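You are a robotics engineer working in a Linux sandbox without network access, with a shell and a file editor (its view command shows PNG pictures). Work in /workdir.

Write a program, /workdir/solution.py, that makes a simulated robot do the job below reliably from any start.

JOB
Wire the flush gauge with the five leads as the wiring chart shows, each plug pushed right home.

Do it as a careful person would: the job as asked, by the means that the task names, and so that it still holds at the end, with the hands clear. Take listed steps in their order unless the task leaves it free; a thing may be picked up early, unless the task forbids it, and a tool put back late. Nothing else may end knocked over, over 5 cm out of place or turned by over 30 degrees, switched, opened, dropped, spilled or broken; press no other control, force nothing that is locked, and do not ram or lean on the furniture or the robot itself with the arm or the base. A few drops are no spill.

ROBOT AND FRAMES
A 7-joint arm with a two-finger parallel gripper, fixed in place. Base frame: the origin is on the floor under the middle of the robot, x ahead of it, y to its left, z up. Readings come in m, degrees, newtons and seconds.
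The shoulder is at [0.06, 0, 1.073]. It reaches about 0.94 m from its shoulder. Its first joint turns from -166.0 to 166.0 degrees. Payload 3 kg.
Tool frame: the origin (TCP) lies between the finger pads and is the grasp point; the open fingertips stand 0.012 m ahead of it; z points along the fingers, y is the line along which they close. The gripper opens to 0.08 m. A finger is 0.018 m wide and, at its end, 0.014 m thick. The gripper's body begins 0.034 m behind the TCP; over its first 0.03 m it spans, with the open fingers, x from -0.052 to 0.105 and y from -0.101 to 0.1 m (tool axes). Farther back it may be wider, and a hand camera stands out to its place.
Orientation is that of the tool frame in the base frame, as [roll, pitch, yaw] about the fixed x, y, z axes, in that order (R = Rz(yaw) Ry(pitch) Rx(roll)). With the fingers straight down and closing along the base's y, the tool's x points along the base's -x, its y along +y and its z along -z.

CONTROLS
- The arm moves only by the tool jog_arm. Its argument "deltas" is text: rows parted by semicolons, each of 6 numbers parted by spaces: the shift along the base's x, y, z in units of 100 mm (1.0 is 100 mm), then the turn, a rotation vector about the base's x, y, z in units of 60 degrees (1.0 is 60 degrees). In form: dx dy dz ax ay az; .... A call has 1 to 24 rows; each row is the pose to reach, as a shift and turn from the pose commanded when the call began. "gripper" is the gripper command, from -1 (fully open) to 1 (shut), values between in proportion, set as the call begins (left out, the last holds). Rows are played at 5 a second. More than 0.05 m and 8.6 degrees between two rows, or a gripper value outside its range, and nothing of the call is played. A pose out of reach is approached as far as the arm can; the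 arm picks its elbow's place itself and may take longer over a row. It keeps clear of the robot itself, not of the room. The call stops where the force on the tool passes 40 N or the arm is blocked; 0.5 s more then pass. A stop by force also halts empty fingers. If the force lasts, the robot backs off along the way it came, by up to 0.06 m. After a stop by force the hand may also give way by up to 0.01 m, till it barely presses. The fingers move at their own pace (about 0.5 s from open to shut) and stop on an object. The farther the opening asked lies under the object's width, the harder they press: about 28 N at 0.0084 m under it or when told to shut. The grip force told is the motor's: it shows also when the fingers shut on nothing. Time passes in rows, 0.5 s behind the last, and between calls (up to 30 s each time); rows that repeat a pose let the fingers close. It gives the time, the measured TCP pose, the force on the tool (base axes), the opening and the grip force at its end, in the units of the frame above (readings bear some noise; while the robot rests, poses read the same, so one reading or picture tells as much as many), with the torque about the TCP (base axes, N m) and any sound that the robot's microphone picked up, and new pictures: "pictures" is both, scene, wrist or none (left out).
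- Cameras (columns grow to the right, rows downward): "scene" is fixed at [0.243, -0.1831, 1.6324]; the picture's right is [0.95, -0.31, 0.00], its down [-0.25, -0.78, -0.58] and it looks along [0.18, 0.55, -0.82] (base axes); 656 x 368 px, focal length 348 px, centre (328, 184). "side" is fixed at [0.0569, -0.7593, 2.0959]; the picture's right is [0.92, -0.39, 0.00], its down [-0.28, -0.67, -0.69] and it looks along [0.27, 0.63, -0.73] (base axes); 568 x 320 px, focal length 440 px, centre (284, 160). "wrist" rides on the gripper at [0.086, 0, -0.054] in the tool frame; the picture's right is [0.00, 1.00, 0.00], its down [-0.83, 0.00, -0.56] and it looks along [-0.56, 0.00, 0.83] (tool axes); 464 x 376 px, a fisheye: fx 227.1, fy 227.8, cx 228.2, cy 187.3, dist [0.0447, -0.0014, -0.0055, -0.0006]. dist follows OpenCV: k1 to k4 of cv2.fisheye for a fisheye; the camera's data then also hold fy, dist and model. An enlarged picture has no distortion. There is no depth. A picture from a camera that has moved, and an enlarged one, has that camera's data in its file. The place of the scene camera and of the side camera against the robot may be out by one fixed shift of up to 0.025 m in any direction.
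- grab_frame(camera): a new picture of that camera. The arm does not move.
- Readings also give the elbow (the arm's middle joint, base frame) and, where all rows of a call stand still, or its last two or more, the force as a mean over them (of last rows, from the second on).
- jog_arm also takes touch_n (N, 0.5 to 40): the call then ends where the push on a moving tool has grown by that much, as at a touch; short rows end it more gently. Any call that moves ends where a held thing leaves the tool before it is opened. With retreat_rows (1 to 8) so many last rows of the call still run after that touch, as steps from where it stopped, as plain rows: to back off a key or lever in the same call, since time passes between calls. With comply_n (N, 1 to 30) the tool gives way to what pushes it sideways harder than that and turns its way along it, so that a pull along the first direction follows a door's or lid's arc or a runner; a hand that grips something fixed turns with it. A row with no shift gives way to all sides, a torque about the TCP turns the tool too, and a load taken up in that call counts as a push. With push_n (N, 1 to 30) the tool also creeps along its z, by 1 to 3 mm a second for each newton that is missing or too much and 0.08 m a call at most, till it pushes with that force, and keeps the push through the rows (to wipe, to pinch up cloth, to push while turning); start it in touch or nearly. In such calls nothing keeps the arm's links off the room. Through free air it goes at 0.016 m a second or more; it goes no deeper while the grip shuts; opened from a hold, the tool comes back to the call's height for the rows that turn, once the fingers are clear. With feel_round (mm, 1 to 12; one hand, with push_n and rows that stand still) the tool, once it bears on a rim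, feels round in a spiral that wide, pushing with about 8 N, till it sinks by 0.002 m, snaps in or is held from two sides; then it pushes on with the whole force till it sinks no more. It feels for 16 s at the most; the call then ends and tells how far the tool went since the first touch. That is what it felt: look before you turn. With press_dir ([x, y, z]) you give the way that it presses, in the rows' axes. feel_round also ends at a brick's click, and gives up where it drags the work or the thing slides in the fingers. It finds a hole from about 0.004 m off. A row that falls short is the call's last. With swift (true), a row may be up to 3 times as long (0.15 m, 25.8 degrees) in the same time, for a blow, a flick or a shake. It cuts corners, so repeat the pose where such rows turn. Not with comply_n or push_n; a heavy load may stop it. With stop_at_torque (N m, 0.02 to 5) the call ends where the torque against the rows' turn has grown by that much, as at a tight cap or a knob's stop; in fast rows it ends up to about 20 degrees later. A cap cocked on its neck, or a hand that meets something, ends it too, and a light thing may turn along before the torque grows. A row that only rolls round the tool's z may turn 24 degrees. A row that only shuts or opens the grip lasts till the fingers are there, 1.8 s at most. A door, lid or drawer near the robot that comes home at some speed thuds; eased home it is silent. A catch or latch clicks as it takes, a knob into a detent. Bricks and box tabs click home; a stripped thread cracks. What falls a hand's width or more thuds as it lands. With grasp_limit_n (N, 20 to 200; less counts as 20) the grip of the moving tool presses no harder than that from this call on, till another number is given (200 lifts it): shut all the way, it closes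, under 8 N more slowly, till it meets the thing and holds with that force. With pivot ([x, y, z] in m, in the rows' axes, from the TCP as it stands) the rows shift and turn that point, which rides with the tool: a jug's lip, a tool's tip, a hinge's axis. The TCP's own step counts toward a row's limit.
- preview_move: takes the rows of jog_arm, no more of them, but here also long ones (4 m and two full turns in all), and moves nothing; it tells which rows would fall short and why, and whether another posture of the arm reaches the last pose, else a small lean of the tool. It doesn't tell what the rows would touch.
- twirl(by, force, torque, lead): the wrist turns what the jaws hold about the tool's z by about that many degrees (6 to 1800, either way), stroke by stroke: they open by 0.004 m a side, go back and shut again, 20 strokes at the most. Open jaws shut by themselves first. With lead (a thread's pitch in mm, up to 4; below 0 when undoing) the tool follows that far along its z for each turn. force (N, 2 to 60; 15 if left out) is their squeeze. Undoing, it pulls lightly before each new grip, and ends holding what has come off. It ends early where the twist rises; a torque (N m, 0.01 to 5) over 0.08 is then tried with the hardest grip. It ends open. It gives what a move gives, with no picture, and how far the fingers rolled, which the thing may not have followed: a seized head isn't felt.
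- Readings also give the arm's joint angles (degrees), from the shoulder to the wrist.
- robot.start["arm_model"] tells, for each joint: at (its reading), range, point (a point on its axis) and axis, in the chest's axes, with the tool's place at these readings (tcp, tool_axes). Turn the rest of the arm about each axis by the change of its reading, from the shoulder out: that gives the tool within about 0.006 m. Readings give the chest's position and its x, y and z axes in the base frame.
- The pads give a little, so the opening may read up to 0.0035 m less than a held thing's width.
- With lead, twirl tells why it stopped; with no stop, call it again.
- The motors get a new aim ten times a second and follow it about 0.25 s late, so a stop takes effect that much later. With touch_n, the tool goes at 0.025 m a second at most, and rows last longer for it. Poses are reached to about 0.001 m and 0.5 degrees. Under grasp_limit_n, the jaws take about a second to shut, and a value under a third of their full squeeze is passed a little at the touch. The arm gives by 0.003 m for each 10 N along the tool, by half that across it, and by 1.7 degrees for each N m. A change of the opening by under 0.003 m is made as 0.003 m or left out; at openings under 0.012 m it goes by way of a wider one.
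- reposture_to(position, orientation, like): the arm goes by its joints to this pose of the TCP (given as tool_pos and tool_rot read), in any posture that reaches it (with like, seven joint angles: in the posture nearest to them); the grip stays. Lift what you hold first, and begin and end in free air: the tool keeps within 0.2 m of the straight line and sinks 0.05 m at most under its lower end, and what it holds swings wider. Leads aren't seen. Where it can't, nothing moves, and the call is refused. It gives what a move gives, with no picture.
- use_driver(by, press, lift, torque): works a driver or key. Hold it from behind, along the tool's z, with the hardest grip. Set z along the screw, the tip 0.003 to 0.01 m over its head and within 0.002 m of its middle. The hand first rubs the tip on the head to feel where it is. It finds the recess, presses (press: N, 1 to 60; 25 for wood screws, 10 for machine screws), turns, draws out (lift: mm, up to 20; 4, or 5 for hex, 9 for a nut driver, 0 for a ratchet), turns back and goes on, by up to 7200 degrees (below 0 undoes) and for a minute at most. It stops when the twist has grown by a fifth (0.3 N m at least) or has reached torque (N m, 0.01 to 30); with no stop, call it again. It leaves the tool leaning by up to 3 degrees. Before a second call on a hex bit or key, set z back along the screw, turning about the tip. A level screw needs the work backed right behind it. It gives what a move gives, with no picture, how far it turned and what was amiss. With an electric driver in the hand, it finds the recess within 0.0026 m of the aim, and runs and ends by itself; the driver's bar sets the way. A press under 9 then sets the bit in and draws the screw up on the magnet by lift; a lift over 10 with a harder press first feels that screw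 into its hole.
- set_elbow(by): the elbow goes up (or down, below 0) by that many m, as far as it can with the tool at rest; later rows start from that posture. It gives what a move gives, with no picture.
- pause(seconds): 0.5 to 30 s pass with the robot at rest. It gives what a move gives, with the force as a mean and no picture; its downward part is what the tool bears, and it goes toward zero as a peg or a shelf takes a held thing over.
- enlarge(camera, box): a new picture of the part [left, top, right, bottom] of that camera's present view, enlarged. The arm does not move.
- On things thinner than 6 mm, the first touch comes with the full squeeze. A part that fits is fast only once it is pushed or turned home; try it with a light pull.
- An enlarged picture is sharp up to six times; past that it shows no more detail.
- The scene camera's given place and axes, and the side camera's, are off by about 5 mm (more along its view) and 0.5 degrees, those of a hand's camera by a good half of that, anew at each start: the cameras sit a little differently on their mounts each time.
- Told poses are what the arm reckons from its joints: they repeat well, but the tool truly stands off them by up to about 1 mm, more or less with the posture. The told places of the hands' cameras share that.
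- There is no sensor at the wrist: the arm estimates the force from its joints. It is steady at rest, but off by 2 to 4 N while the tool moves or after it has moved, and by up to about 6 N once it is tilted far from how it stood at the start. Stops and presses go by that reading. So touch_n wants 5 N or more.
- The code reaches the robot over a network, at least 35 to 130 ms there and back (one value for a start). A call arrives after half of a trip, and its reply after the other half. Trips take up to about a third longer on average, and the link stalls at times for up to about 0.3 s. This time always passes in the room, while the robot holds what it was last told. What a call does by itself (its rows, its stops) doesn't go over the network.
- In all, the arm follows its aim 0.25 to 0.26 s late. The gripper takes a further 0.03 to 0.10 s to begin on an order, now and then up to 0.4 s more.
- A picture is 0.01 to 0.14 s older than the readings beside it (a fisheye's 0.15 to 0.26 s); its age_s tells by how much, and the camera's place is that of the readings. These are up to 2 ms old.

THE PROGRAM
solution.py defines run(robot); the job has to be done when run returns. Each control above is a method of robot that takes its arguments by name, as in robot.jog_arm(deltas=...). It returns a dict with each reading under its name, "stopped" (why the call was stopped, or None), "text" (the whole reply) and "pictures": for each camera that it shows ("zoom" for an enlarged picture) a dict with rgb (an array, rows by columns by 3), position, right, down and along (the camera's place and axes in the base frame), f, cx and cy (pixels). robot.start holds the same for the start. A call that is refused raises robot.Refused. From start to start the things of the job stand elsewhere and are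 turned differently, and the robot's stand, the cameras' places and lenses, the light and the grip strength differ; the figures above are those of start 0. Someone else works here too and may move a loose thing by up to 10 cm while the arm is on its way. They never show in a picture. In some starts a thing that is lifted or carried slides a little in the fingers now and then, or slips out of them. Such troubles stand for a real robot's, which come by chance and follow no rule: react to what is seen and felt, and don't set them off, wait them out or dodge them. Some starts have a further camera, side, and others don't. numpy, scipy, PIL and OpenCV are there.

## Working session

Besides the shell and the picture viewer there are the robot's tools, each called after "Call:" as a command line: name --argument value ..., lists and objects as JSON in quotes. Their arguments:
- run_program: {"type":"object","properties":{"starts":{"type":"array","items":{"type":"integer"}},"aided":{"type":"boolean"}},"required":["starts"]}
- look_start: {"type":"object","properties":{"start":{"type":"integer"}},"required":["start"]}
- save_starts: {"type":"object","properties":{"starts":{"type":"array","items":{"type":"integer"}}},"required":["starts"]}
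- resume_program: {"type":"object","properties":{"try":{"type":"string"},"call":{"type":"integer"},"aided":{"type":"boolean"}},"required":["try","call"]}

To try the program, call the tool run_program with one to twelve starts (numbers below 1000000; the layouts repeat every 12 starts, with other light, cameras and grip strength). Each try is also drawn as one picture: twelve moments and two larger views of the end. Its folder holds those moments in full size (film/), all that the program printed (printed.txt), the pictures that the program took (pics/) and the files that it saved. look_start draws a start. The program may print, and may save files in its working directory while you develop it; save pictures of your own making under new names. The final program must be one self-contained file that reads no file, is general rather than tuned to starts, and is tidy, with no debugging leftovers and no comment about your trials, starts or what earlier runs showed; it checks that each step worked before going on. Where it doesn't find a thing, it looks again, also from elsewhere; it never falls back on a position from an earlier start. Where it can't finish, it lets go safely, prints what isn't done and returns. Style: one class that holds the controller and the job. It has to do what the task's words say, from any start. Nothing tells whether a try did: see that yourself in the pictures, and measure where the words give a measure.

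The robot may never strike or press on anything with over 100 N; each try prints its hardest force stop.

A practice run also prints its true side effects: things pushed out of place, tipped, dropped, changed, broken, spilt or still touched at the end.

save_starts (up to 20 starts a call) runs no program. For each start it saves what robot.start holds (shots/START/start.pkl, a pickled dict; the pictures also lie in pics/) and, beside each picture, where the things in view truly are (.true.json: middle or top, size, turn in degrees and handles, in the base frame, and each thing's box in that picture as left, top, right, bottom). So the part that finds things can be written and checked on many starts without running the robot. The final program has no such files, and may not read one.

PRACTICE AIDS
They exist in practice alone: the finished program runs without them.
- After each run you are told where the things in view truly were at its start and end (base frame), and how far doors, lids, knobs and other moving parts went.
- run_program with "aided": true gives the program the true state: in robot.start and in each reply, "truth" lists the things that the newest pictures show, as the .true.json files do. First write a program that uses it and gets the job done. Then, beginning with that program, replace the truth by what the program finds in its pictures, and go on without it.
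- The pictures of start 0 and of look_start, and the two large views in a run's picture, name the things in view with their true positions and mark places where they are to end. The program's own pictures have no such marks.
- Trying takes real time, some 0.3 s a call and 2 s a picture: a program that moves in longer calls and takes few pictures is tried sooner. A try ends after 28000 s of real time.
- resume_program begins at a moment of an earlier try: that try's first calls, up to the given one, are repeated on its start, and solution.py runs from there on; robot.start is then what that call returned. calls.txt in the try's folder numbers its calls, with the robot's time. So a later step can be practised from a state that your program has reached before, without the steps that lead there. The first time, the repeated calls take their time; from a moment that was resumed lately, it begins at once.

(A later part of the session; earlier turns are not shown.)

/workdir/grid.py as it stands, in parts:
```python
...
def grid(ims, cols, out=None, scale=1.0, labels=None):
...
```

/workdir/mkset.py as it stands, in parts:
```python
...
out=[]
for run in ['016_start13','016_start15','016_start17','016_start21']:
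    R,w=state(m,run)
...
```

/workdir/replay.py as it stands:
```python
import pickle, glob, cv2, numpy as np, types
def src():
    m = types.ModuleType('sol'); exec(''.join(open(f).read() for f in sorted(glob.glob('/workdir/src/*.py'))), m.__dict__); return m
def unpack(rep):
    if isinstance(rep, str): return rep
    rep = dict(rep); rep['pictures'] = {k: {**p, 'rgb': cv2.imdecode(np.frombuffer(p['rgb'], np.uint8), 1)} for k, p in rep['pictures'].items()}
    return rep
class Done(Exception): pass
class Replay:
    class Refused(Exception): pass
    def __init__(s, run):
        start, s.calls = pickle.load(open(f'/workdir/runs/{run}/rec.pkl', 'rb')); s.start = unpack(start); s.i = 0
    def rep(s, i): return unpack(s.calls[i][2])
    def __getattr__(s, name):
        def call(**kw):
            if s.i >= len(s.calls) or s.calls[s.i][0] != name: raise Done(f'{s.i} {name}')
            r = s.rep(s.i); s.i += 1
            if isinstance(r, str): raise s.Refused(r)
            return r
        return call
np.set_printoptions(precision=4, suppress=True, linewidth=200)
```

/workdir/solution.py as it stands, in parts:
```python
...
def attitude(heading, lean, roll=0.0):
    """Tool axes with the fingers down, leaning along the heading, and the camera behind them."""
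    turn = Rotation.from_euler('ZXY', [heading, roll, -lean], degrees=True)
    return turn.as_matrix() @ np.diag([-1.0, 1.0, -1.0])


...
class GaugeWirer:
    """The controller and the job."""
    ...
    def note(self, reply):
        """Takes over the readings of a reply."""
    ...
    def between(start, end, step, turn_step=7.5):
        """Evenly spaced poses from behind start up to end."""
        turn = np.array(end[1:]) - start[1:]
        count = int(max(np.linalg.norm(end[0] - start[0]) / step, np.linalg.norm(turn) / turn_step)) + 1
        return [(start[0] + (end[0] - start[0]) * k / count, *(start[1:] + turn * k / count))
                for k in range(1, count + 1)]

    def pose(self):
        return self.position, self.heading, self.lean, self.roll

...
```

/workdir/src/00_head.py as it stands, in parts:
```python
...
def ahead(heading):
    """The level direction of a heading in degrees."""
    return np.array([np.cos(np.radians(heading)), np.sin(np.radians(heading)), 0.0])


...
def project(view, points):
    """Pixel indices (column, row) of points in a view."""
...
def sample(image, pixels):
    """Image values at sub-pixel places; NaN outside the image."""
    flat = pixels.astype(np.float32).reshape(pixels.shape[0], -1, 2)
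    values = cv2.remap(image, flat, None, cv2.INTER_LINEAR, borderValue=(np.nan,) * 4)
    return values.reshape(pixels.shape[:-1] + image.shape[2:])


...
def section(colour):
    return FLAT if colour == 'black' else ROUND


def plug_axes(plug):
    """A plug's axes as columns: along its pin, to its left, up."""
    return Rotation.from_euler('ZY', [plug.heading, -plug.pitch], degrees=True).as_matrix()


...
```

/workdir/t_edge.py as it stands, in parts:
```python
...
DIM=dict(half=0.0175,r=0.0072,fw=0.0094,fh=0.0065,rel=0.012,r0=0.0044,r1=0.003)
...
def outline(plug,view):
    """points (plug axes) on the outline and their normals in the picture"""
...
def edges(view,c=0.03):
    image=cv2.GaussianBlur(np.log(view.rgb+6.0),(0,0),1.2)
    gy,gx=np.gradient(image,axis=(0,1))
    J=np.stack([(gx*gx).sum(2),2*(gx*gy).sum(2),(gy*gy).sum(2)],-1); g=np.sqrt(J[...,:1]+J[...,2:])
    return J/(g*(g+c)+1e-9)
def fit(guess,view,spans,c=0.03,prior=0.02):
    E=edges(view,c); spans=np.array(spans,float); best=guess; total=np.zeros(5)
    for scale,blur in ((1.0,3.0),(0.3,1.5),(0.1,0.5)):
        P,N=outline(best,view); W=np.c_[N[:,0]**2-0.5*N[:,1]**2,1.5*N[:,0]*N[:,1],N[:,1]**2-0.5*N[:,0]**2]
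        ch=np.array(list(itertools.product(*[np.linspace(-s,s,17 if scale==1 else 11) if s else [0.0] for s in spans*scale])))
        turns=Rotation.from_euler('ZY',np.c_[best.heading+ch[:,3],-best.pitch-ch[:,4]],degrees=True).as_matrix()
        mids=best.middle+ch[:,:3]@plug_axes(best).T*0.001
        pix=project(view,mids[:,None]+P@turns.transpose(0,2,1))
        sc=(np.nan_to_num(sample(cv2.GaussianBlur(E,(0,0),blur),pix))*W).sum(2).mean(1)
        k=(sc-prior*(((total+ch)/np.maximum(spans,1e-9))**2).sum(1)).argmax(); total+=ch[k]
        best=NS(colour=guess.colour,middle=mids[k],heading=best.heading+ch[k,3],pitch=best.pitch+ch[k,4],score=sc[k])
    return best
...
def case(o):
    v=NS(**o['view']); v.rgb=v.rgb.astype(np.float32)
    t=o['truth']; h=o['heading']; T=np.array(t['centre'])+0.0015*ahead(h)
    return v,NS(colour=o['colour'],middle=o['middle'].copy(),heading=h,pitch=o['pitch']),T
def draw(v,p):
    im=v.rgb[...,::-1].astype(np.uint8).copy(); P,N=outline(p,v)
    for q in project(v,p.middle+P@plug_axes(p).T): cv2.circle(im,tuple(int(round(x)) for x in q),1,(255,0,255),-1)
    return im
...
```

View /workdir/v/a.png

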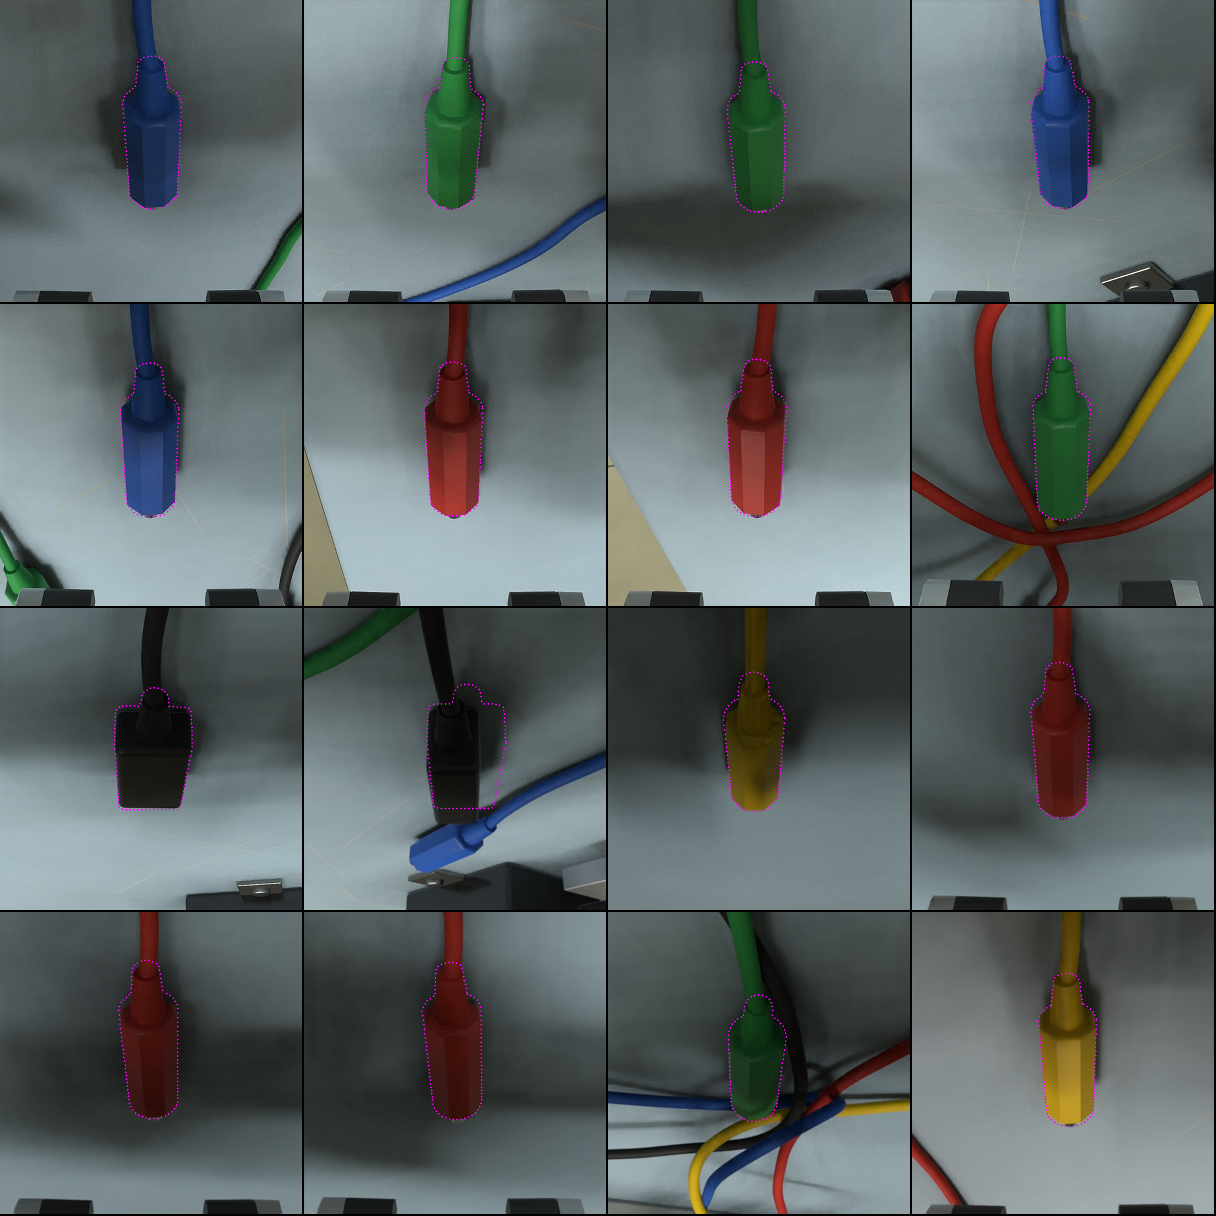

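```bash
cd /workdir && grep -h STATE runs/016*/log.txt runs/015*/printed.txt | awk '{printf "%.4f ", $4}'; echo; cat > t_edge2.py <<'E'
from t_edge import *
import collections
zs=collections.Counter()
for run in ['016_start13','016_start15','016_start17','016_start21']:
    R=Replay(run); seen=set()
    for n,kw,rep in R.calls:
        if n=='enlarge' and not isinstance(rep,str):
            for t in rep.get('truth',[]):
                if 'plug' in t['name'] and t['tilt']==90 and tuple(t['centre']) not in seen: seen.add(tuple(t['centre'])); zs[(t['name'][:5]=='black',t['centre'][2])]+=1
print(sorted((k,v) for k,v in zs.items() if v>2))
def score(p,v,E):
    P,N=outline(p,v); W=np.c_[N[:,0]**2-0.5*N[:,1]**2,1.5*N[:,0]*N[:,1],N[:,1]**2-0.5*N[:,0]**2]
    return (np.nan_to_num(sample(E,project(v,p.middle+P@plug_axes(p).T)[None]))[0]*W).sum(1).mean()
from scipy.optimize import minimize
for black in (0,1):
    C=[]
    DIM['half']=0.016
    for o in [o for o in D if not o['hand'] and (o['colour']=='black')==black and o['truth']['tilt']==90][::1 if black else 3]:
        v,g,T=case(o); g.middle[2]=0.74+section(g.colour)[1]
        p=fit(g,v,(7,7,0,10,0))
        if p.score>0.55: C.append((v,p,cv2.GaussianBlur(edges(v,0.1),(0,0),0.8)))
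    keys=['half','fw','fh','rel','r0','r1'] if black else ['half','r','rel','r0','r1']
    for it in range(3):
        for k in keys:
            vals=DIM[k]+np.arange(-6,7)*0.0002; sc=[]
            for x in vals:
                DIM[k]=x; sc.append(np.mean([max(score(NS(**{**vars(p),'middle':p.middle+a*ahead(p.heading)}),v,E) for a in ((-.0006,0,.0006) if k=='half' else (0,))) for v,p,E in C]))
            DIM[k]=vals[np.argmax(sc)]
        C=[(v,fit(p,v,(2,1,0,2,0),0.1),E) for v,p,E in C]
        print(black,len(C),{k:round(DIM[k]*1000,1) for k in keys},max(sc))
E
time python3 t_edge2.py
```

```text
0.7845 0.7841 0.7845 0.7847 0.7847 0.7850 0.7850 0.7854 0.7853 0.7844 0.7842 0.7844 
[((False, 0.747), 42), ((False, 0.748), 136), ((False, 0.785), 14), ((True, 0.746), 26), ((True, 0.749), 12), ((True, 0.751), 7)]
0 13 {'half': np.float64(16.2), 'r': np.float64(7.2), 'rel': np.float64(13.0), 'r0': np.float64(4.4), 'r1': np.float64(3.0)} 0.5756030942002192
0 13 {'half': np.float64(16.2), 'r': np.float64(7.2), 'rel': np.float64(13.0), 'r0': np.float64(4.4), 'r1': np.float64(3.0)} 0.5814733066995028
0 13 {'half': np.float64(16.2), 'r': np.float64(7.2), 'rel': np.float64(13.0), 'r0': np.float64(4.4), 'r1': np.float64(3.0)} 0.5817311900478292
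1 6 {'half': np.float64(15.4), 'fw': np.float64(9.2), 'fh': np.float64(6.7), 'rel': np.float64(13.4), 'r0': np.float64(4.0), 'r1': np.float64(3.0)} 0.6416267680241902
1 6 {'half': np.float64(15.2), 'fw': np.float64(9.2), 'fh': np.float64(6.7), 'rel': np.float64(13.6), 'r0': np.float64(4.4), 'r1': np.float64(3.0)} 0.6655231847572003
1 6 {'half': np.float64(15.2), 'fw': np.float64(9.2), 'fh': np.float64(6.7), 'rel': np.float64(13.6), 'r0': np.float64(4.4), 'r1': np.float64(3.0)} 0.6658339537697291
real	0m44.107s
user	0m41.938s
sys	0m2.916s
```

```bash
cd /workdir && cat > t_edge3.py <<'E'
from t_edge import *
def setdim(c): DIM.update(dict(half=0.0153,fw=0.0093,fh=0.0066,rel=0.0135) if c=='black' else dict(half=0.0162,r=0.0072,rel=0.013))
rows=[];ims=[]
for o in [o for o in D if o['hand']][::2]:
    setdim(o['colour']); v,g,T=case(o); T=T+0.0005*ahead(g.heading)
    # centre between the fingers
    y=v.tool_axes[:,1]; g.middle-=y*((g.middle-v.tool_position)@y)
    p=fit(g,v,(8,0,8,0,16),0.03,0.03); p=fit(p,v,(1.5,0.6,1.5,0,3),0.06,0.0)
    e=(p.middle-T)*1000; e0=(g.middle-T)*1000; tp=o['truth']['tilt']-90
    rows.append((*e,p.pitch-tp,p.score)); 
    bad=abs(p.pitch-tp)>2.5 or abs(e[2])>1.5
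    if bad: print(o['run'][-2:],o['i'],o['colour'],e0.round(1),round(g.pitch-tp),'->',e.round(1),round(p.pitch-tp,1),round(p.score,2)); ims.append(draw(v,p))
rows=np.array(rows); print(len(rows),np.median(rows,0),np.percentile(abs(rows-np.median(rows,0)),70,axis=0))
grid(ims[:16],4,'v/a.png',0.65)
E
time python3 t_edge3.py
```

```text
Traceback (most recent call last):
  File "/workdir/t_edge3.py", line 8, in <module>
    p=fit(g,v,(8,0,8,0,16),0.03,0.03); p=fit(p,v,(1.5,0.6,1.5,0,3),0.06,0.0)
                                         ~~~^^^^^^^^^^^^^^^^^^^^^^^^^^^^^^^^
  File "/workdir/t_edge.py", line 37, in fit
    sc=(np.nan_to_num(sample(cv2.GaussianBlur(E,(0,0),blur),pix))*W).sum(2).mean(1)
                      ~~~~~~^^^^^^^^^^^^^^^^^^^^^^^^^^^^^^^^^^^^
  File "<string>", line 87, in sample
cv2.error: OpenCV(4.12.0) /io/opencv/modules/imgproc/src/imgwarp.cpp:1713: error: (-215:Assertion failed) dst.cols < SHRT_MAX && dst.rows < SHRT_MAX && src.cols < SHRT_MAX && src.rows < SHRT_MAX in function 'remap'


real	0m6.960s
user	0m2.199s
sys	0m5.003s
```

View /workdir/v/a.png

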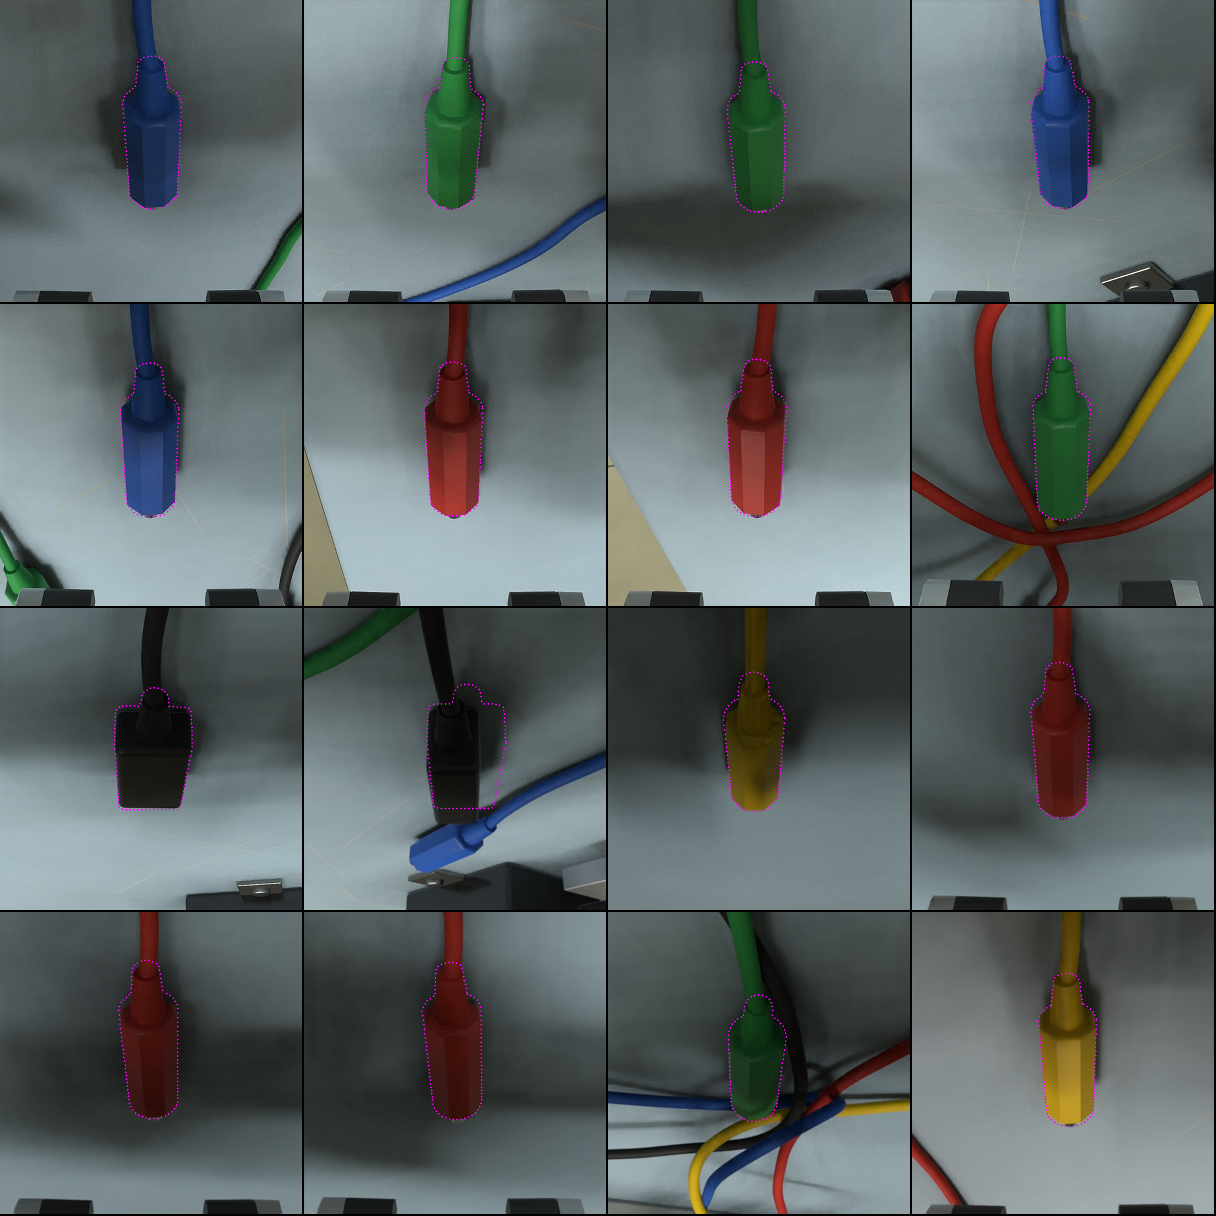

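```bash
cd /workdir && sed -i 's/np.linspace(-s,s,17 if scale==1 else 11)/np.linspace(-s,s,(17 if scale==1 else 11) if (spans>0).sum()<4 else 7)/' t_edge.py && time python3 t_edge3.py
```

```text
13 55 blue [-1.8  0.2  0. ] -6 -> [-1.  -0.3  1.7] -5.5 0.5
13 429 red [ 8.4  0.3 -4.4] 47 -> [ 18.   -0.3 -10.3] 45.3 0.39
13 595 red [-1.1  0.5  0.3] -6 -> [-2.3 -0.   1.9] -6.0 0.47
15 55 blue [-1.7 -0.1  0.2] -8 -> [-1.4 -0.2  1.2] 4.1 0.56
15 104 blue [-2.9 -1.   0.2] -6 -> [-5.3 -1.5  1.3] -3.8 0.61
15 215 red [-2.1 -0.2 -0.4] -4 -> [-1.9 -0.7  3.8] 10.4 0.54
15 253 yellow [-2.  -0.6 -0.1] -5 -> [ 0.6 -1.  -1.5] 0.9 0.57
15 347 red [-0.1 -0.4 -4.3] 3 -> [ 1.5 -0.8 -1.6] 1.5 0.63
15 358 red [-0.1 -1.1 -4.4] 3 -> [ 2.1 -1.5 -2. ] 1.4 0.51
15 1217 black [-5.2 -0.9 -6.4] 25 -> [-0.5 -1.2  0.8] 8.2 0.45
15 1228 black [-4.4 -0.6 -6.6] 26 -> [-10.5  -1.3  -4.1] 14.2 0.24
15 1273 black [-5.1  0.2 -6.9] 27 -> [-0.6 -0.2  3.2] 18.6 0.44
15 1284 black [-5.4 -0.8 -6.7] 27 -> [-1.2 -1.1  1.7] 10.4 0.45
15 1329 black [-4.6 -0.1 -7.1] 25 -> [-0.9 -0.3  1.5] 8.4 0.47
15 1340 black [-5.1 -0.5 -6.3] 25 -> [-0.7 -0.9 -1.8] 2.5 0.38
15 1385 black [-5.4  0.  -6.9] 28 -> [-0.3 -0.3  2.4] 16.1 0.43
15 1396 black [-5.4 -0.2 -6.5] 27 -> [-5.  -1.1  0.2] 13.5 0.31
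17 55 black [-4.1  0.  -3.1] 1 -> [-0.2 -0.6 -1.8] 1.0 0.71
17 156 red [-1.6 -0.5 -0.5] -7 -> [-4.1 -1.1  0.6] -3.2 0.57
17 210 yellow [-1.6 -0.1 -1. ] -3 -> [ 4.3 -0.8 -2.4] -0.0 0.49
17 287 blue [ 0.6 -1.  -6.5] -13 -> [ 1.2 -1.7 -0.8] -4.1 0.46
17 437 red [11.2 -0.5 -0.4] 10 -> [10.  -1.2 -5.2] 5.4 0.41
17 666 yellow [-1.1 -0.3 -2.2] -1 -> [ 2.  -0.8 -2.9] 1.8 0.5
17 732 red [-2.   0.3 -0.3] -5 -> [-2.  -0.1  0.6] 4.1 0.55
17 875 green [-2.  -0.5  0.8] -4 -> [ 3.6 -1.2 -2.8] -8.1 0.53
21 426 red [-2.7  0.4  1.2] -5 -> [ 1.2  0.7 -2.1] -8.1 0.58
68 [-1.4196 -0.791   0.0323 -0.37    0.5681] [2.1958 0.5749 1.2361 2.768  0.0677]
real	0m27.365s
user	0m25.431s
sys	0m2.971s
```

View /workdir/v/a.png

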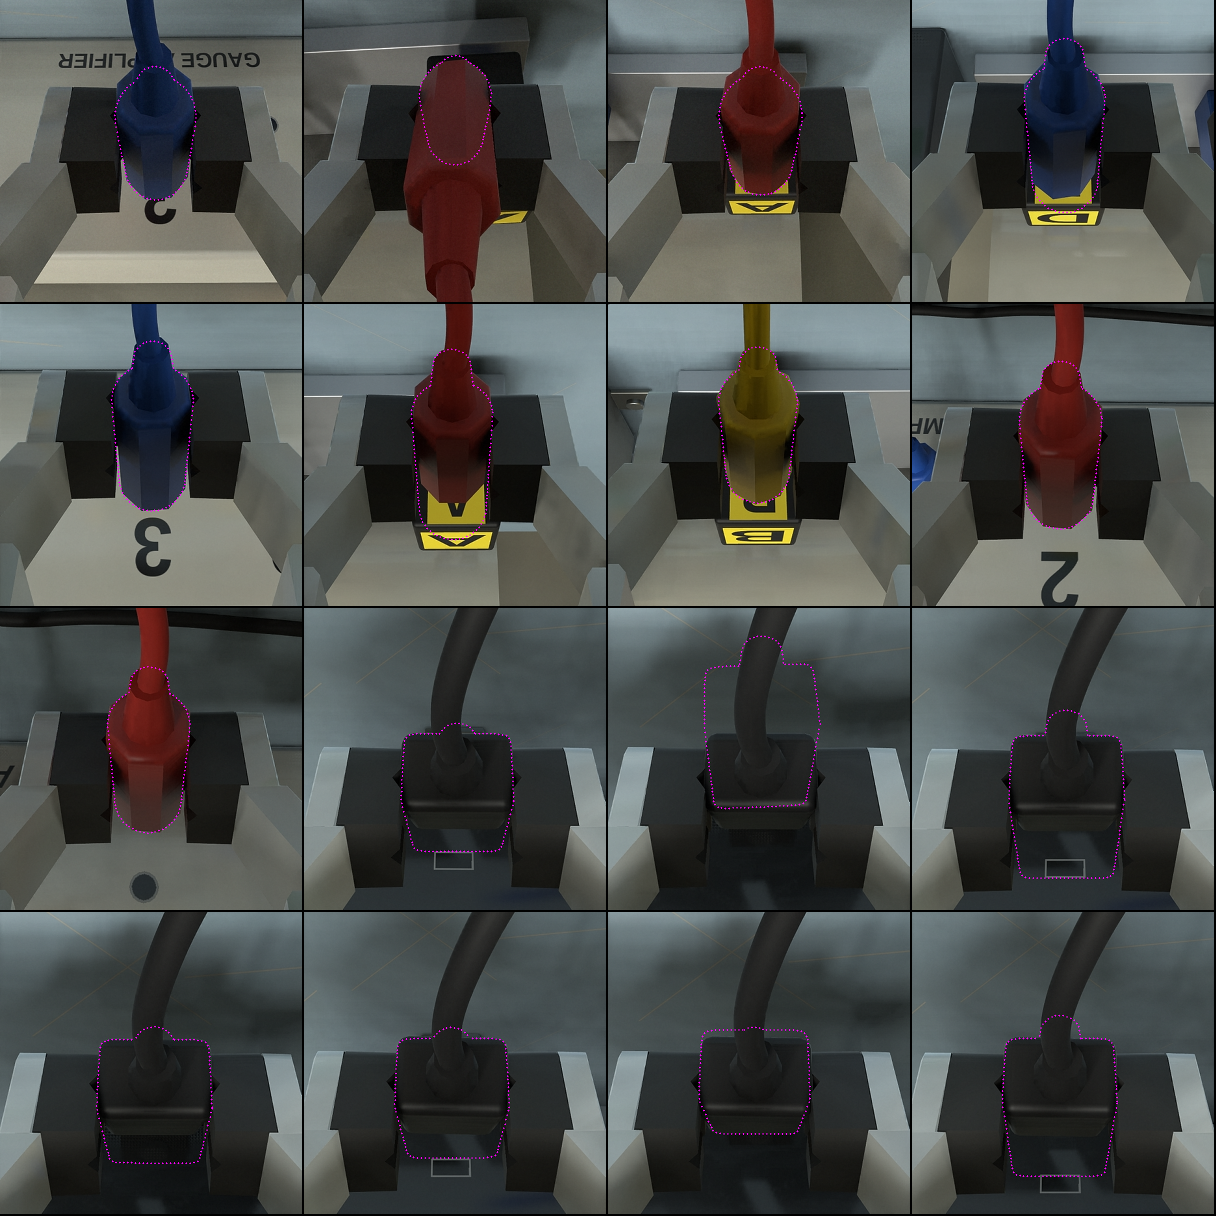

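```bash
cd /workdir && python3 - <<'E'
from replay import *
for run in ['016_start13','016_start15','016_start17','016_start21']:
    R=Replay(run); last=None; out=[]
    for i,(n,kw,rep) in enumerate(R.calls):
        if n=='enlarge' and not isinstance(rep,str):
            for t in rep.get('truth',[]):
                if t['name']=='black plug' and 0.7475<t['centre'][2]<0.76:
                    k=(tuple(t['centre']),t['yaw'],t['tilt'])
                    if k!=last: out.append((i,)+k)
                    last=k
    print(run,out[:14])
E
python3 lg.py 016_start17 0 140 | cut -c1-200; python3 lg.py 016_start17 140 | grep -i black | cut -c1-160 | head -20
```

```text
016_start13 [(186, (0.545, 0.024, 0.749), -39.0, 90), (200, (0.545, 0.023, 0.749), -40.0, 90), (342, (0.545, 0.023, 0.749), -39.0, 90), (429, (0.545, 0.023, 0.749), -38.0, 90), (477, (0.545, 0.023, 0.749), -39.0, 90), (650, (0.549, 0.019, 0.749), -41.0, 90), (673, (0.553, 0.012, 0.749), -160.0, 90), (700, (0.447, 0.212, 0.749), -83.0, 90)]
016_start15 []
016_start17 [(58, (0.512, 0.055, 0.749), 46.0, 90), (69, (0.512, 0.055, 0.749), 47.0, 90), (94, (0.511, 0.052, 0.749), 69.0, 90), (118, (0.509, 0.049, 0.749), 15.0, 90), (132, (0.509, 0.049, 0.749), 14.0, 90), (210, (0.509, 0.049, 0.749), 13.0, 90), (213, (0.509, 0.049, 0.749), 15.0, 90), (252, (0.509, 0.049, 0.749), 40.0, 90), (276, (0.507, 0.048, 0.749), -150.0, 90), (279, (0.507, 0.048, 0.749), 37.0, 90), (287, (0.507, 0.046, 0.749), -39.0, 90), (290, (0.507, 0.046, 0.749), 13.0, 90), (309, (0.506, 0.045, 0.749), 29.0, 90), (333, (0.506, 0.045, 0.749), 28.0, 90)]
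016_start21 []
#41-42 t65 choose [<black [-135. 332. 7.3] h90.0> <G [-135. 328. 14.7] h90 l13 w0.0188 o0.027 -> -0.1>]
#79-80 t144 choose [<black [-91. -286. 7.3] h310.0> <G [-97.4 -278.3 15.9] h-50 l30 w0.0188 o0.027 -> -0.4>]
#80-89 take TROUBLE the fingers did not close on the black lead   w 0.0124
#104-105 t200 choose [<green [-164. -438. 7.3] h260.0> <G [-163.3 -434.1 14.7] h-100 l13 w0.0146 o0.023 -> -0.21>]
#1-1285 work TROUBLE no plug that is left can be found and taken   w 0.0214
#580-581 t1180 choose [<black [-97. -296. 7.3] h310.0> <G [-169.2 -215.2 12.3] h129 l0 w0.0040 o0.018 -> None>]
#581-587 take TROUBLE the fingers did not close on the black lead   w 0.0117
#602-603 t1234 choose [<black [-96. -297. 7.3] h310.0> <G [-180.7 -200.8 12.3] h125 l0 w0.0040 o0.018 -> None>]
#628-629 t1289 choose [<black [-150. -244. 7.3] h20.0> <G [-159.4 -247.4 15.9] h20 l30 w0.0188 o0.027 -> -0.4>]
#629-637 take TROUBLE the fingers did not close on the black lead   w 0.0124
#774-775 t1596 choose [<black [-123. -202. 7.3] h10.0> <G [-132.8 -203.7 19.1] h10 l30 w0.0188 o0.027 -> -0.4>]
#899-900 t1855 choose [<black [-115. -236. 7.3] h355.0> <G [-228.3 -51. 12.3] h60 l0 w0.0040 o0.018 -> None>]
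#927-928 t1909 choose [<black [-148. -224. 7.3] h350.0> <G [-238.9 -205.8 12.3] h155 l0 w0.0040 o0.018 -> None>]
#957-959 t1968 choose [<black [-178. -235. 7.3] h10.0> <G [-228.8 -245.9 12.3] h11 l0 w0.0040 o0.018 -> None>]
#985-986 t2020 choose [<black [-179. -200. 7.3] h5.0> <G [-189. -200.9 15.9] h5 l30 w0.0188 o0.027 -> -0.4>]
#986-994 take TROUBLE the fingers did not close on the black lead   w 0.0124
```

```bash
cd /workdir && cat > t_edge4.py <<'E'
from t_edge import *
def setdim(c,edge=False): DIM.update(dict(half=0.0153,fw=0.0066 if edge else 0.0093,fh=0.0093 if edge else 0.0066,rel=0.0135) if c=='black' else dict(half=0.0162,r=0.0072,rel=0.013))
out=[]
for o in [o for o in D if not o['hand']]:
    setdim(o['colour']); v,g,T=case(o); g.middle[2]=0.7397+(0.0066 if g.colour=='black' else 0.0075)
    p=fit(g,v,(7,7,0,10,0)); q=fit(p,v,(3,0,0,0,10),0.06,0.0); p2=fit(p,v,(1,0,0,0,0),0.06,0.0)
    s='%s%+d:%+.1f(%.2f %+.2f)'%(o['colour'][:3],o['truth']['tilt']-90,q.pitch,p.score,q.score-p2.score)
    if g.colour=='black':
        setdim('black',True); g.middle[2]+=0.0027; s+=' z%.3f edge %.2f\n'%(o['truth']['centre'][2],fit(g,v,(7,7,0,10,0)).score)
    out.append(s)
print('  '.join(out))
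E
time python3 t_edge4.py
```

```text
blu+0:+0.2(0.76 +0.00)  gre+0:+0.6(0.78 +0.02)  bla+0:+0.4(0.81 +0.00) z0.746 edge 0.47
  gre+0:+0.6(0.77 +0.00)  yel+0:-0.2(0.81 -0.00)  red+0:+0.8(0.80 +0.00)  gre+0:+0.0(0.74 +0.00)  yel+0:+0.2(0.81 +0.00)  red+0:+0.6(0.76 +0.01)  blu+0:+1.2(0.76 +0.01)  red+0:+1.1(0.79 +0.01)  red+0:+0.4(0.78 +0.00)  blu+0:+0.4(0.76 +0.01)  blu+0:+0.2(0.75 +0.00)  gre+0:+0.4(0.78 -0.00)  red+0:+0.4(0.79 +0.00)  red+0:+0.0(0.79 +0.00)  yel+0:-0.5(0.76 +0.01)  red+0:+0.4(0.79 +0.00)  red+0:+0.6(0.71 -0.00)  yel+0:+0.2(0.81 +0.00)  gre+0:+0.7(0.72 +0.01)  bla+0:+0.4(0.81 +0.00) z0.746 edge 0.35
  bla+0:-0.2(0.84 +0.00) z0.746 edge 0.37
  bla+0:+0.2(0.81 +0.00) z0.746 edge 0.36
  bla+0:+0.0(0.82 -0.00) z0.746 edge 0.34
  bla+0:+0.4(0.81 +0.00) z0.746 edge 0.44
  bla+0:+3.3(0.45 +0.01) z0.749 edge 0.73
  gre+0:-0.0(0.77 -0.02)  red+0:+0.0(0.80 -0.00)  yel+0:-1.0(0.76 +0.02)  blu+0:-0.6(0.71 -0.00)  blu-6:-3.8(0.59 +0.07)  red+0:-0.4(0.79 +0.00)  red+0:-0.2(0.76 -0.00)  red+0:-0.6(0.76 -0.01)  red+0:-0.4(0.76 +0.01)  bla+0:+1.3(0.31 +0.02) z0.751 edge 0.45
  yel+0:+0.0(0.80 +0.00)  red+0:+0.0(0.76 +0.00)  bla+0:+1.8(0.43 -0.01) z0.751 edge 0.41
  blu-8:-10.8(0.55 +0.07)  gre+0:-0.2(0.67 +0.00)  bla-1:+10.8(0.36 +0.08) z0.750 edge 0.80
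  blu+0:+0.6(0.77 +0.01)  yel+0:+0.6(0.80 +0.01)  gre+0:+1.1(0.76 +0.00)  blu+0:+1.1(0.76 +0.00)  red+0:+0.9(0.80 +0.01)  yel+0:-0.2(0.80 -0.00)  red+0:+0.8(0.72 +0.01)
real	0m37.414s
user	0m28.067s
sys	0m6.734s
```

```bash
cd /workdir && mkdir -p old && cp -r src old/src_v1 && cp exp.py old/exp_v1.py && cat > exp2.py <<'E'
def run(robot):
    w = GaugeWirer(robot)
    def fly(p, h, l, r=0.0):
        az = np.degrees(np.arctan2(p[1], p[0]-0.06))
        rot = Rotation.from_matrix(attitude(h, l, r)).as_euler('xyz', degrees=True)
        t0 = w.reply['clock']
        try:
            w.note(robot.reposture_to(position=[float(v) for v in p], orientation=[float(v) for v in rot], like=[az, 0, 0, 130, 0, 50, az-h]))
        except robot.Refused as e:
            print('  refused', str(e)[:200]); return False
        print('  t%.1f' % (w.reply['clock']-t0), [int(q) for q in w.reply['joint angles']], (np.array(w.position)-p).round(4), w.reply['stopped'], end=' ')
        return True
    first = True
    for x, y, z, h, l, r in [(0.246,0.052,.754,-92,14,0),(0.246,0.052,.754,-92,0,0),(0.267,-0.008,.754,-89,14,0),(0.267,-0.008,.754,-89,0,0),(0.275,0.09,.754,-90,14,0),(0.275,0.09,.754,-90,0,0),(0.273,-0.098,.754,-92,14,0),
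                          (0.26,0.19,.754,-100,14,0),(0.26,0.19,.754,-100,0,0),(0.3,0.1,.754,0,14,0),(0.36,0.0,.754,0,14,0),(0.36,0.0,.754,0,30,0),(0.42,0.0,.754,0,30,0),(0.525,-0.01,.794,0,30,0),(0.46,-0.01,.794,0,30,0),
                          (0.398,0.787,.754,90,28,0),(0.319,0.77,.754,90,14,0),(0.585,0.66,.791,0,14,0),(0.585,0.66,.791,0,21,-12),(0.585,0.66,.791,0,21,12),(0.36,0.2,.754,170,0,0)]:
        print(x, y, h, l, r, end=' ')
        if fly(np.array([x, y, 0.95]), h, l, r):
            if first: print(w.reply['text']); first = False
            t = robot.preview_move(deltas=w.rows(w.between(w.pose(), (np.array([x, y, z]), h, l, r), 0.03)))['text']
            print(t[t.find('('):][:130] if 'short' in t else 'OK')
E
cat src/*.py exp2.py > solution.py
```

```text
(no output)
```

Call:
run_program --starts '[0]' --aided true

```text
start 0: the program ran to its end; ended at 34 s after 32 calls; force stops 0; side effects: none; picture: runs/017_start0/film.png
truly, at the start (base frame, m): red lead middle [0.256, 0.347, 0.743]; red plug middle [0.265, 0.643, 0.747], turned -2.0 degrees; red plug middle [0.246, 0.052, 0.747], turned 178.0 degrees; yellow lead middle [0.323, 0.425, 0.743]; yellow plug middle [0.321, 0.721, 0.747], turned 1.0 degrees; yellow plug middle [0.327, 0.13, 0.747], turned -180.0 degrees; green lead middle [0.491, 0.25, 0.743]; green plug middle [0.536, 0.54, 0.747], turned -9.0 degrees; green plug middle [0.451, -0.038, 0.747], turned -179.0 degrees; blue lead middle [0.459, 0.246, 0.743]; blue plug middle [0.448, 0.538, 0.747], turned -3.0 degrees; blue plug middle [0.512, -0.042, 0.747], turned -176.0 degrees; black lead middle [0.489, 0.352, 0.743]; black plug middle [0.53, 0.645, 0.746], turned -7.0 degrees; black plug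 middle [0.423, 0.066, 0.746], turned 162.0 degrees
truly, at the end (base frame, m): red lead middle [0.256, 0.347, 0.743]; red plug middle [0.265, 0.643, 0.747], turned -2.0 degrees; red plug middle [0.246, 0.052, 0.747], turned 178.0 degrees; yellow lead middle [0.323, 0.425, 0.743]; yellow plug middle [0.321, 0.721, 0.747], turned 1.0 degrees; yellow plug middle [0.327, 0.13, 0.747], turned -180.0 degrees; green lead middle [0.491, 0.25, 0.743]; green plug middle [0.536, 0.54, 0.747], turned -9.0 degrees; green plug middle [0.451, -0.038, 0.747], turned -179.0 degrees; blue lead middle [0.459, 0.246, 0.743]; blue plug middle [0.448, 0.538, 0.747], turned -3.0 degrees; blue plug middle [0.512, -0.042, 0.747], turned -176.0 degrees; black lead middle [0.489, 0.352, 0.743]; black plug middle [0.53, 0.645, 0.746], turned -7.0 degrees; black plug middle [0.423, 0.066, 0.746], turned 162.0 degrees
0.246 0.052 -92 14 0   refused it found no way there; nothing moved
0.246 0.052 -92 0 0   refused it found no way there; nothing moved
0.267 -0.008 -89 14 0   refused it found no way there; nothing moved
0.267 -0.008 -89 0 0   refused it found no way there; nothing moved
0.275 0.09 -90 14 0   refused it found no way there; nothing moved
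0.275 0.09 -90 0 0   refused it found no way there; nothing moved
0.273 -0.098 -92 14 0   refused it found no way there; nothing moved
0.26 0.19 -100 14 0   refused it found no way there; nothing moved
0.26 0.19 -100 0 0   refused it found no way there; nothing moved
0.3 0.1 0 14 0   t5.8 [57, -19, -18, 158, 151, -32, -118] [-0.0002 -0.0003 -0.0004] None clock: 5.8
tool_pos: [0.2998, 0.0997, 0.9496]
tool_rot: [-180.0, 14.1, -179.9]
wrist_force: [1.6, 2.7, -1.5]
torque: [-0.26, 0.27, -0.18]
gripper_width: 0.0799
gripper_force: 0.1
joint angles: [57.2, -19.6, -18.6, 158.0, 151.5, -32.7, -118.0]
elbow: [0.065, -0.0419, 1.397]
chest position: [-0.0002, -0.0, 1.0731]
chest axes: [[1.0, 0.0, 0.0], [0.0, 1.0, 0.0], [0.0, 0.0, 1.0]]
(row 4: joint 4 at its end (1 is at the shoulder); short by 0.006 m and 0.0 degrees; another posture of the arm reaches the last p
0.36 0.0 0 14 0   t5.5 [-52, -83, 69, 173, 80, 76, -48] [0.     0.0001 0.0004] None (row 1: joint 2, 4 at its end (1 is at the shoulder); short by 0.01 m and 0.0 degrees; another posture of the arm reaches the last
0.36 0.0 0 30 0   t4.6 [39, -29, -16, 170, 114, -20, -97] [-0.0005 -0.0003  0.0004] None (row 5: the arm would meet the robot's body; short by 0.025 m and 0.0 degrees; another posture of the arm reaches the last pose)
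0.42 0.0 0 30 0   t2.0 [-4, -23, 22, 173, 65, 0, -47] [ 0.0002  0.0001 -0.0004] None OK
0.525 -0.01 0 30 0   t1.4 [-14, -6, 21, 158, 42, -2, -35] [-0.0006  0.     -0.0006] None OK
0.46 -0.01 0 30 0   t1.2 [-1, -15, 13, 167, 54, -3, -43] [-0.0001  0.0003  0.0002] None OK
0.398 0.787 90 28 0   t3.9 [58, 55, 11, 60, 3, 39, -29] [-0.0002  0.0001 -0.0007] None OK
0.319 0.77 90 14 0   t1.1 [67, 49, 4, 64, 1, 52, -20] [0.0002 0.0004 0.0004] None OK
0.585 0.66 0 14 0   refused it found no way there; nothing moved
0.585 0.66 0 21 -12   refused it found no way there; nothing moved
0.585 0.66 0 21 12   t3.0 [59, 53, -10, 62, -2, 42, 58] [ 0.     -0.0001  0.0003] None OK
0.36 0.2 170 0 0   t5.1 [62, -24, -31, 160, -18, 41, -122] [-0.0003 -0.0004 -0.0005] None OK
```

```bash
cd /workdir && python3 - <<'E'
from replay import *
import collections
c=collections.Counter()
for run in ['016_start13','016_start15','016_start17','016_start21']:
    R=Replay(run)
    for n,kw,rep in R.calls:
        if not isinstance(rep,str):
            if 'heard' in rep['text']: c[(n,repr(rep.get('heard')))]+=1
print(c)
R=Replay('016_start15')
for i in (60,71,109,120,158): print(R.calls[i][1], {k:v for k,v in R.calls[i][2].items() if k not in ('truth','text','pictures','chest axes','elbow','chest position','joint angles')},'\n')
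print([k for k in R.calls[45][2]], [k for k in R.start])
E
```

```text
Counter({('jog_arm', "'snap'"): 31, ('jog_arm', "'pop, pop, pop'"): 1, ('jog_arm', "'pop'"): 1})
{'deltas': '0.00000 0.00000 0.00000 0 0 0; 0.00000 0.00000 0.00000 0 0 0; 0.00000 0.00000 0.00000 0 0 0; 0.00000 0.00000 0.00000 0 0 0; 0.00000 0.00000 0.00000 0 0 0', 'pictures': 'none', 'push_n': 20.0, 'feel_round': 5.0, 'press_dir': [np.float64(0.9999989458773464), np.float64(-0.0014519794062253428), np.float64(0.0)]} {'stopped': 'stopped in row 5: it sank and bears again, or is held from two sides; the commanded pose is now the measured one', 'clock': 114.8, 'tool_pos': [0.6288, -0.059, 0.7888], 'tool_rot': [179.9, 17.7, 177.6], 'wrist_force': [1.5, 0.4, 0.2], 'mean force': [-6.83, 0.08, -0.1], 'torque': [0.08, 0.28, 0.07], 'gripper_width': 0.0139, 'gripper_force': 34.3, "joints allow a turn about the tool's z of": [180.0, -260.0], 'the tool went since the first touch': [0.003, 0.0012, 0.0016], 'stopped in row 5': 'it sank and bears again, or is held from two sides; the commanded pose is now the measured one'} 

{'deltas': '0.00000 0.00000 0.00000 0 0 0; 0.00000 0.00000 0.00000 0 0 0; 0.00000 0.00000 0.00000 0 0 0; 0.00000 0.00000 0.00000 0 0 0; 0.00000 0.00000 0.00000 0 0 0', 'pictures': 'none', 'push_n': 25.0, 'feel_round': 8.0, 'press_dir': [np.float64(0.9999989458773464), np.float64(-0.0014519794062253428), np.float64(0.0)]} {'stopped': 'stopped in row 5: it sank and bears again, or is held from two sides; the commanded pose is now the measured one', 'clock': 134.7, 'tool_pos': [0.6331, -0.0602, 0.7899], 'tool_rot': [-179.7, 17.3, 179.7], 'wrist_force': [-0.9, -0.2, -0.1], 'mean force': [-11.86, 0.29, -0.79], 'torque': [0.13, 0.16, 0.07], 'gripper_width': 0.0138, 'gripper_force': 33.9, "joints allow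 a turn about the tool's z of": [180.0, -250.0], 'the tool went since the first touch': [0.0071, 0.0001, 0.0014], 'heard': 'snap', 'stopped in row 5': 'it sank and bears again, or is held from two sides; the commanded pose is now the measured one'} 

{'deltas': '0.00000 0.00000 0.00000 0 0 0; 0.00000 0.00000 0.00000 0 0 0; 0.00000 0.00000 0.00000 0 0 0; 0.00000 0.00000 0.00000 0 0 0; 0.00000 0.00000 0.00000 0 0 0', 'pictures': 'none', 'push_n': 20.0, 'feel_round': 5.0, 'press_dir': [np.float64(0.9999989458773464), np.float64(-0.0014519794062253428), np.float64(0.0)]} {'stopped': 'stopped in row 5: it sank and bears again, or is held from two sides; the commanded pose is now the measured one', 'clock': 217.6, 'tool_pos': [0.6249, 0.2408, 0.7933], 'tool_rot': [-179.5, 9.0, 178.3], 'wrist_force': [-1.4, -1.3, -1.5], 'mean force': [-9.84, -0.29, -1.54], 'torque': [0.17, 0.18, 0.2], 'gripper_width': 0.0138, 'gripper_force': 33.9, "joints allow a turn about the tool's z of": [130.0, -280.0], 'the tool went since the first touch': [0.0033, 0.0013, 0.006], 'stopped in row 5': 'it sank and bears again, or is held from two sides; the commanded pose is now the measured one'} 

{'deltas': '0.00000 0.00000 0.00000 0 0 0; 0.00000 0.00000 0.00000 0 0 0; 0.00000 0.00000 0.00000 0 0 0; 0.00000 0.00000 0.00000 0 0 0; 0.00000 0.00000 0.00000 0 0 0', 'pictures': 'none', 'push_n': 25.0, 'feel_round': 8.0, 'press_dir': [np.float64(0.9999989458773464), np.float64(-0.0014519794062253428), np.float64(0.0)]} {'stopped': 'stopped in row 5: it sank and bears again, or is held from two sides; the commanded pose is now the measured one', 'clock': 237.9, 'tool_pos': [0.6292, 0.2398, 0.792], 'tool_rot': [-179.8, 10.5, -179.9], 'wrist_force': [-1.4, -0.3, -1.1], 'mean force': [-9.61, -0.39, 0.58], 'torque':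 [-0.02, 0.0, 0.01], 'gripper_width': 0.0138, 'gripper_force': 33.7, "joints allow a turn about the tool's z of": [130.0, -280.0], 'the tool went since the first touch': [0.0094, 0.0004, 0.004], 'heard': 'snap', 'stopped in row 5': 'it sank and bears again, or is held from two sides; the commanded pose is now the measured one'} 

{'deltas': '0.00000 0.00000 0.00000 0 0 0; 0.00000 0.00000 0.00000 0 0 0; 0.00000 0.00000 0.00000 0 0 0; 0.00000 0.00000 0.00000 0 0 0; 0.00000 0.00000 0.00000 0 0 0', 'pictures': 'none', 'push_n': 20.0, 'feel_round': 5.0, 'press_dir': [np.float64(0.9999989458773464), np.float64(-0.0014519794062253428), np.float64(0.0)]} {'stopped': 'stopped in row 5: it sank and bears again, or is held from two sides; the commanded pose is now the measured one', 'clock': 317.2, 'tool_pos': [0.6333, 0.0297, 0.7913], 'tool_rot': [-179.9, 14.4, 180.0], 'wrist_force': [-2.2, 0.6, 1.3], 'mean force': [-8.68, -1.3, -0.5], 'torque': [0.22, 0.05, 0.09], 'gripper_width': 0.0134, 'gripper_force': 34.4, "joints allow a turn about the tool's z of": [160.0, -260.0], 'the tool went since the first touch': [0.0075, 0.0001, 0.0008], 'heard': 'snap', 'stopped in row 5': 'it sank and bears again, or is held from two sides; the commanded pose is now the measured one'} 

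['stopped', 'text', '3.58 times; it has an f, cx and cy of its own', 'truth', 'pictures'] ['stopped', 'text', 'clock', 'tool_pos', 'tool_rot', 'wrist_force', 'torque', 'gripper_width', 'gripper_force', 'joint angles', 'elbow', 'chest position', 'chest axes', 'truth', 'pictures', 'arm_model']
```

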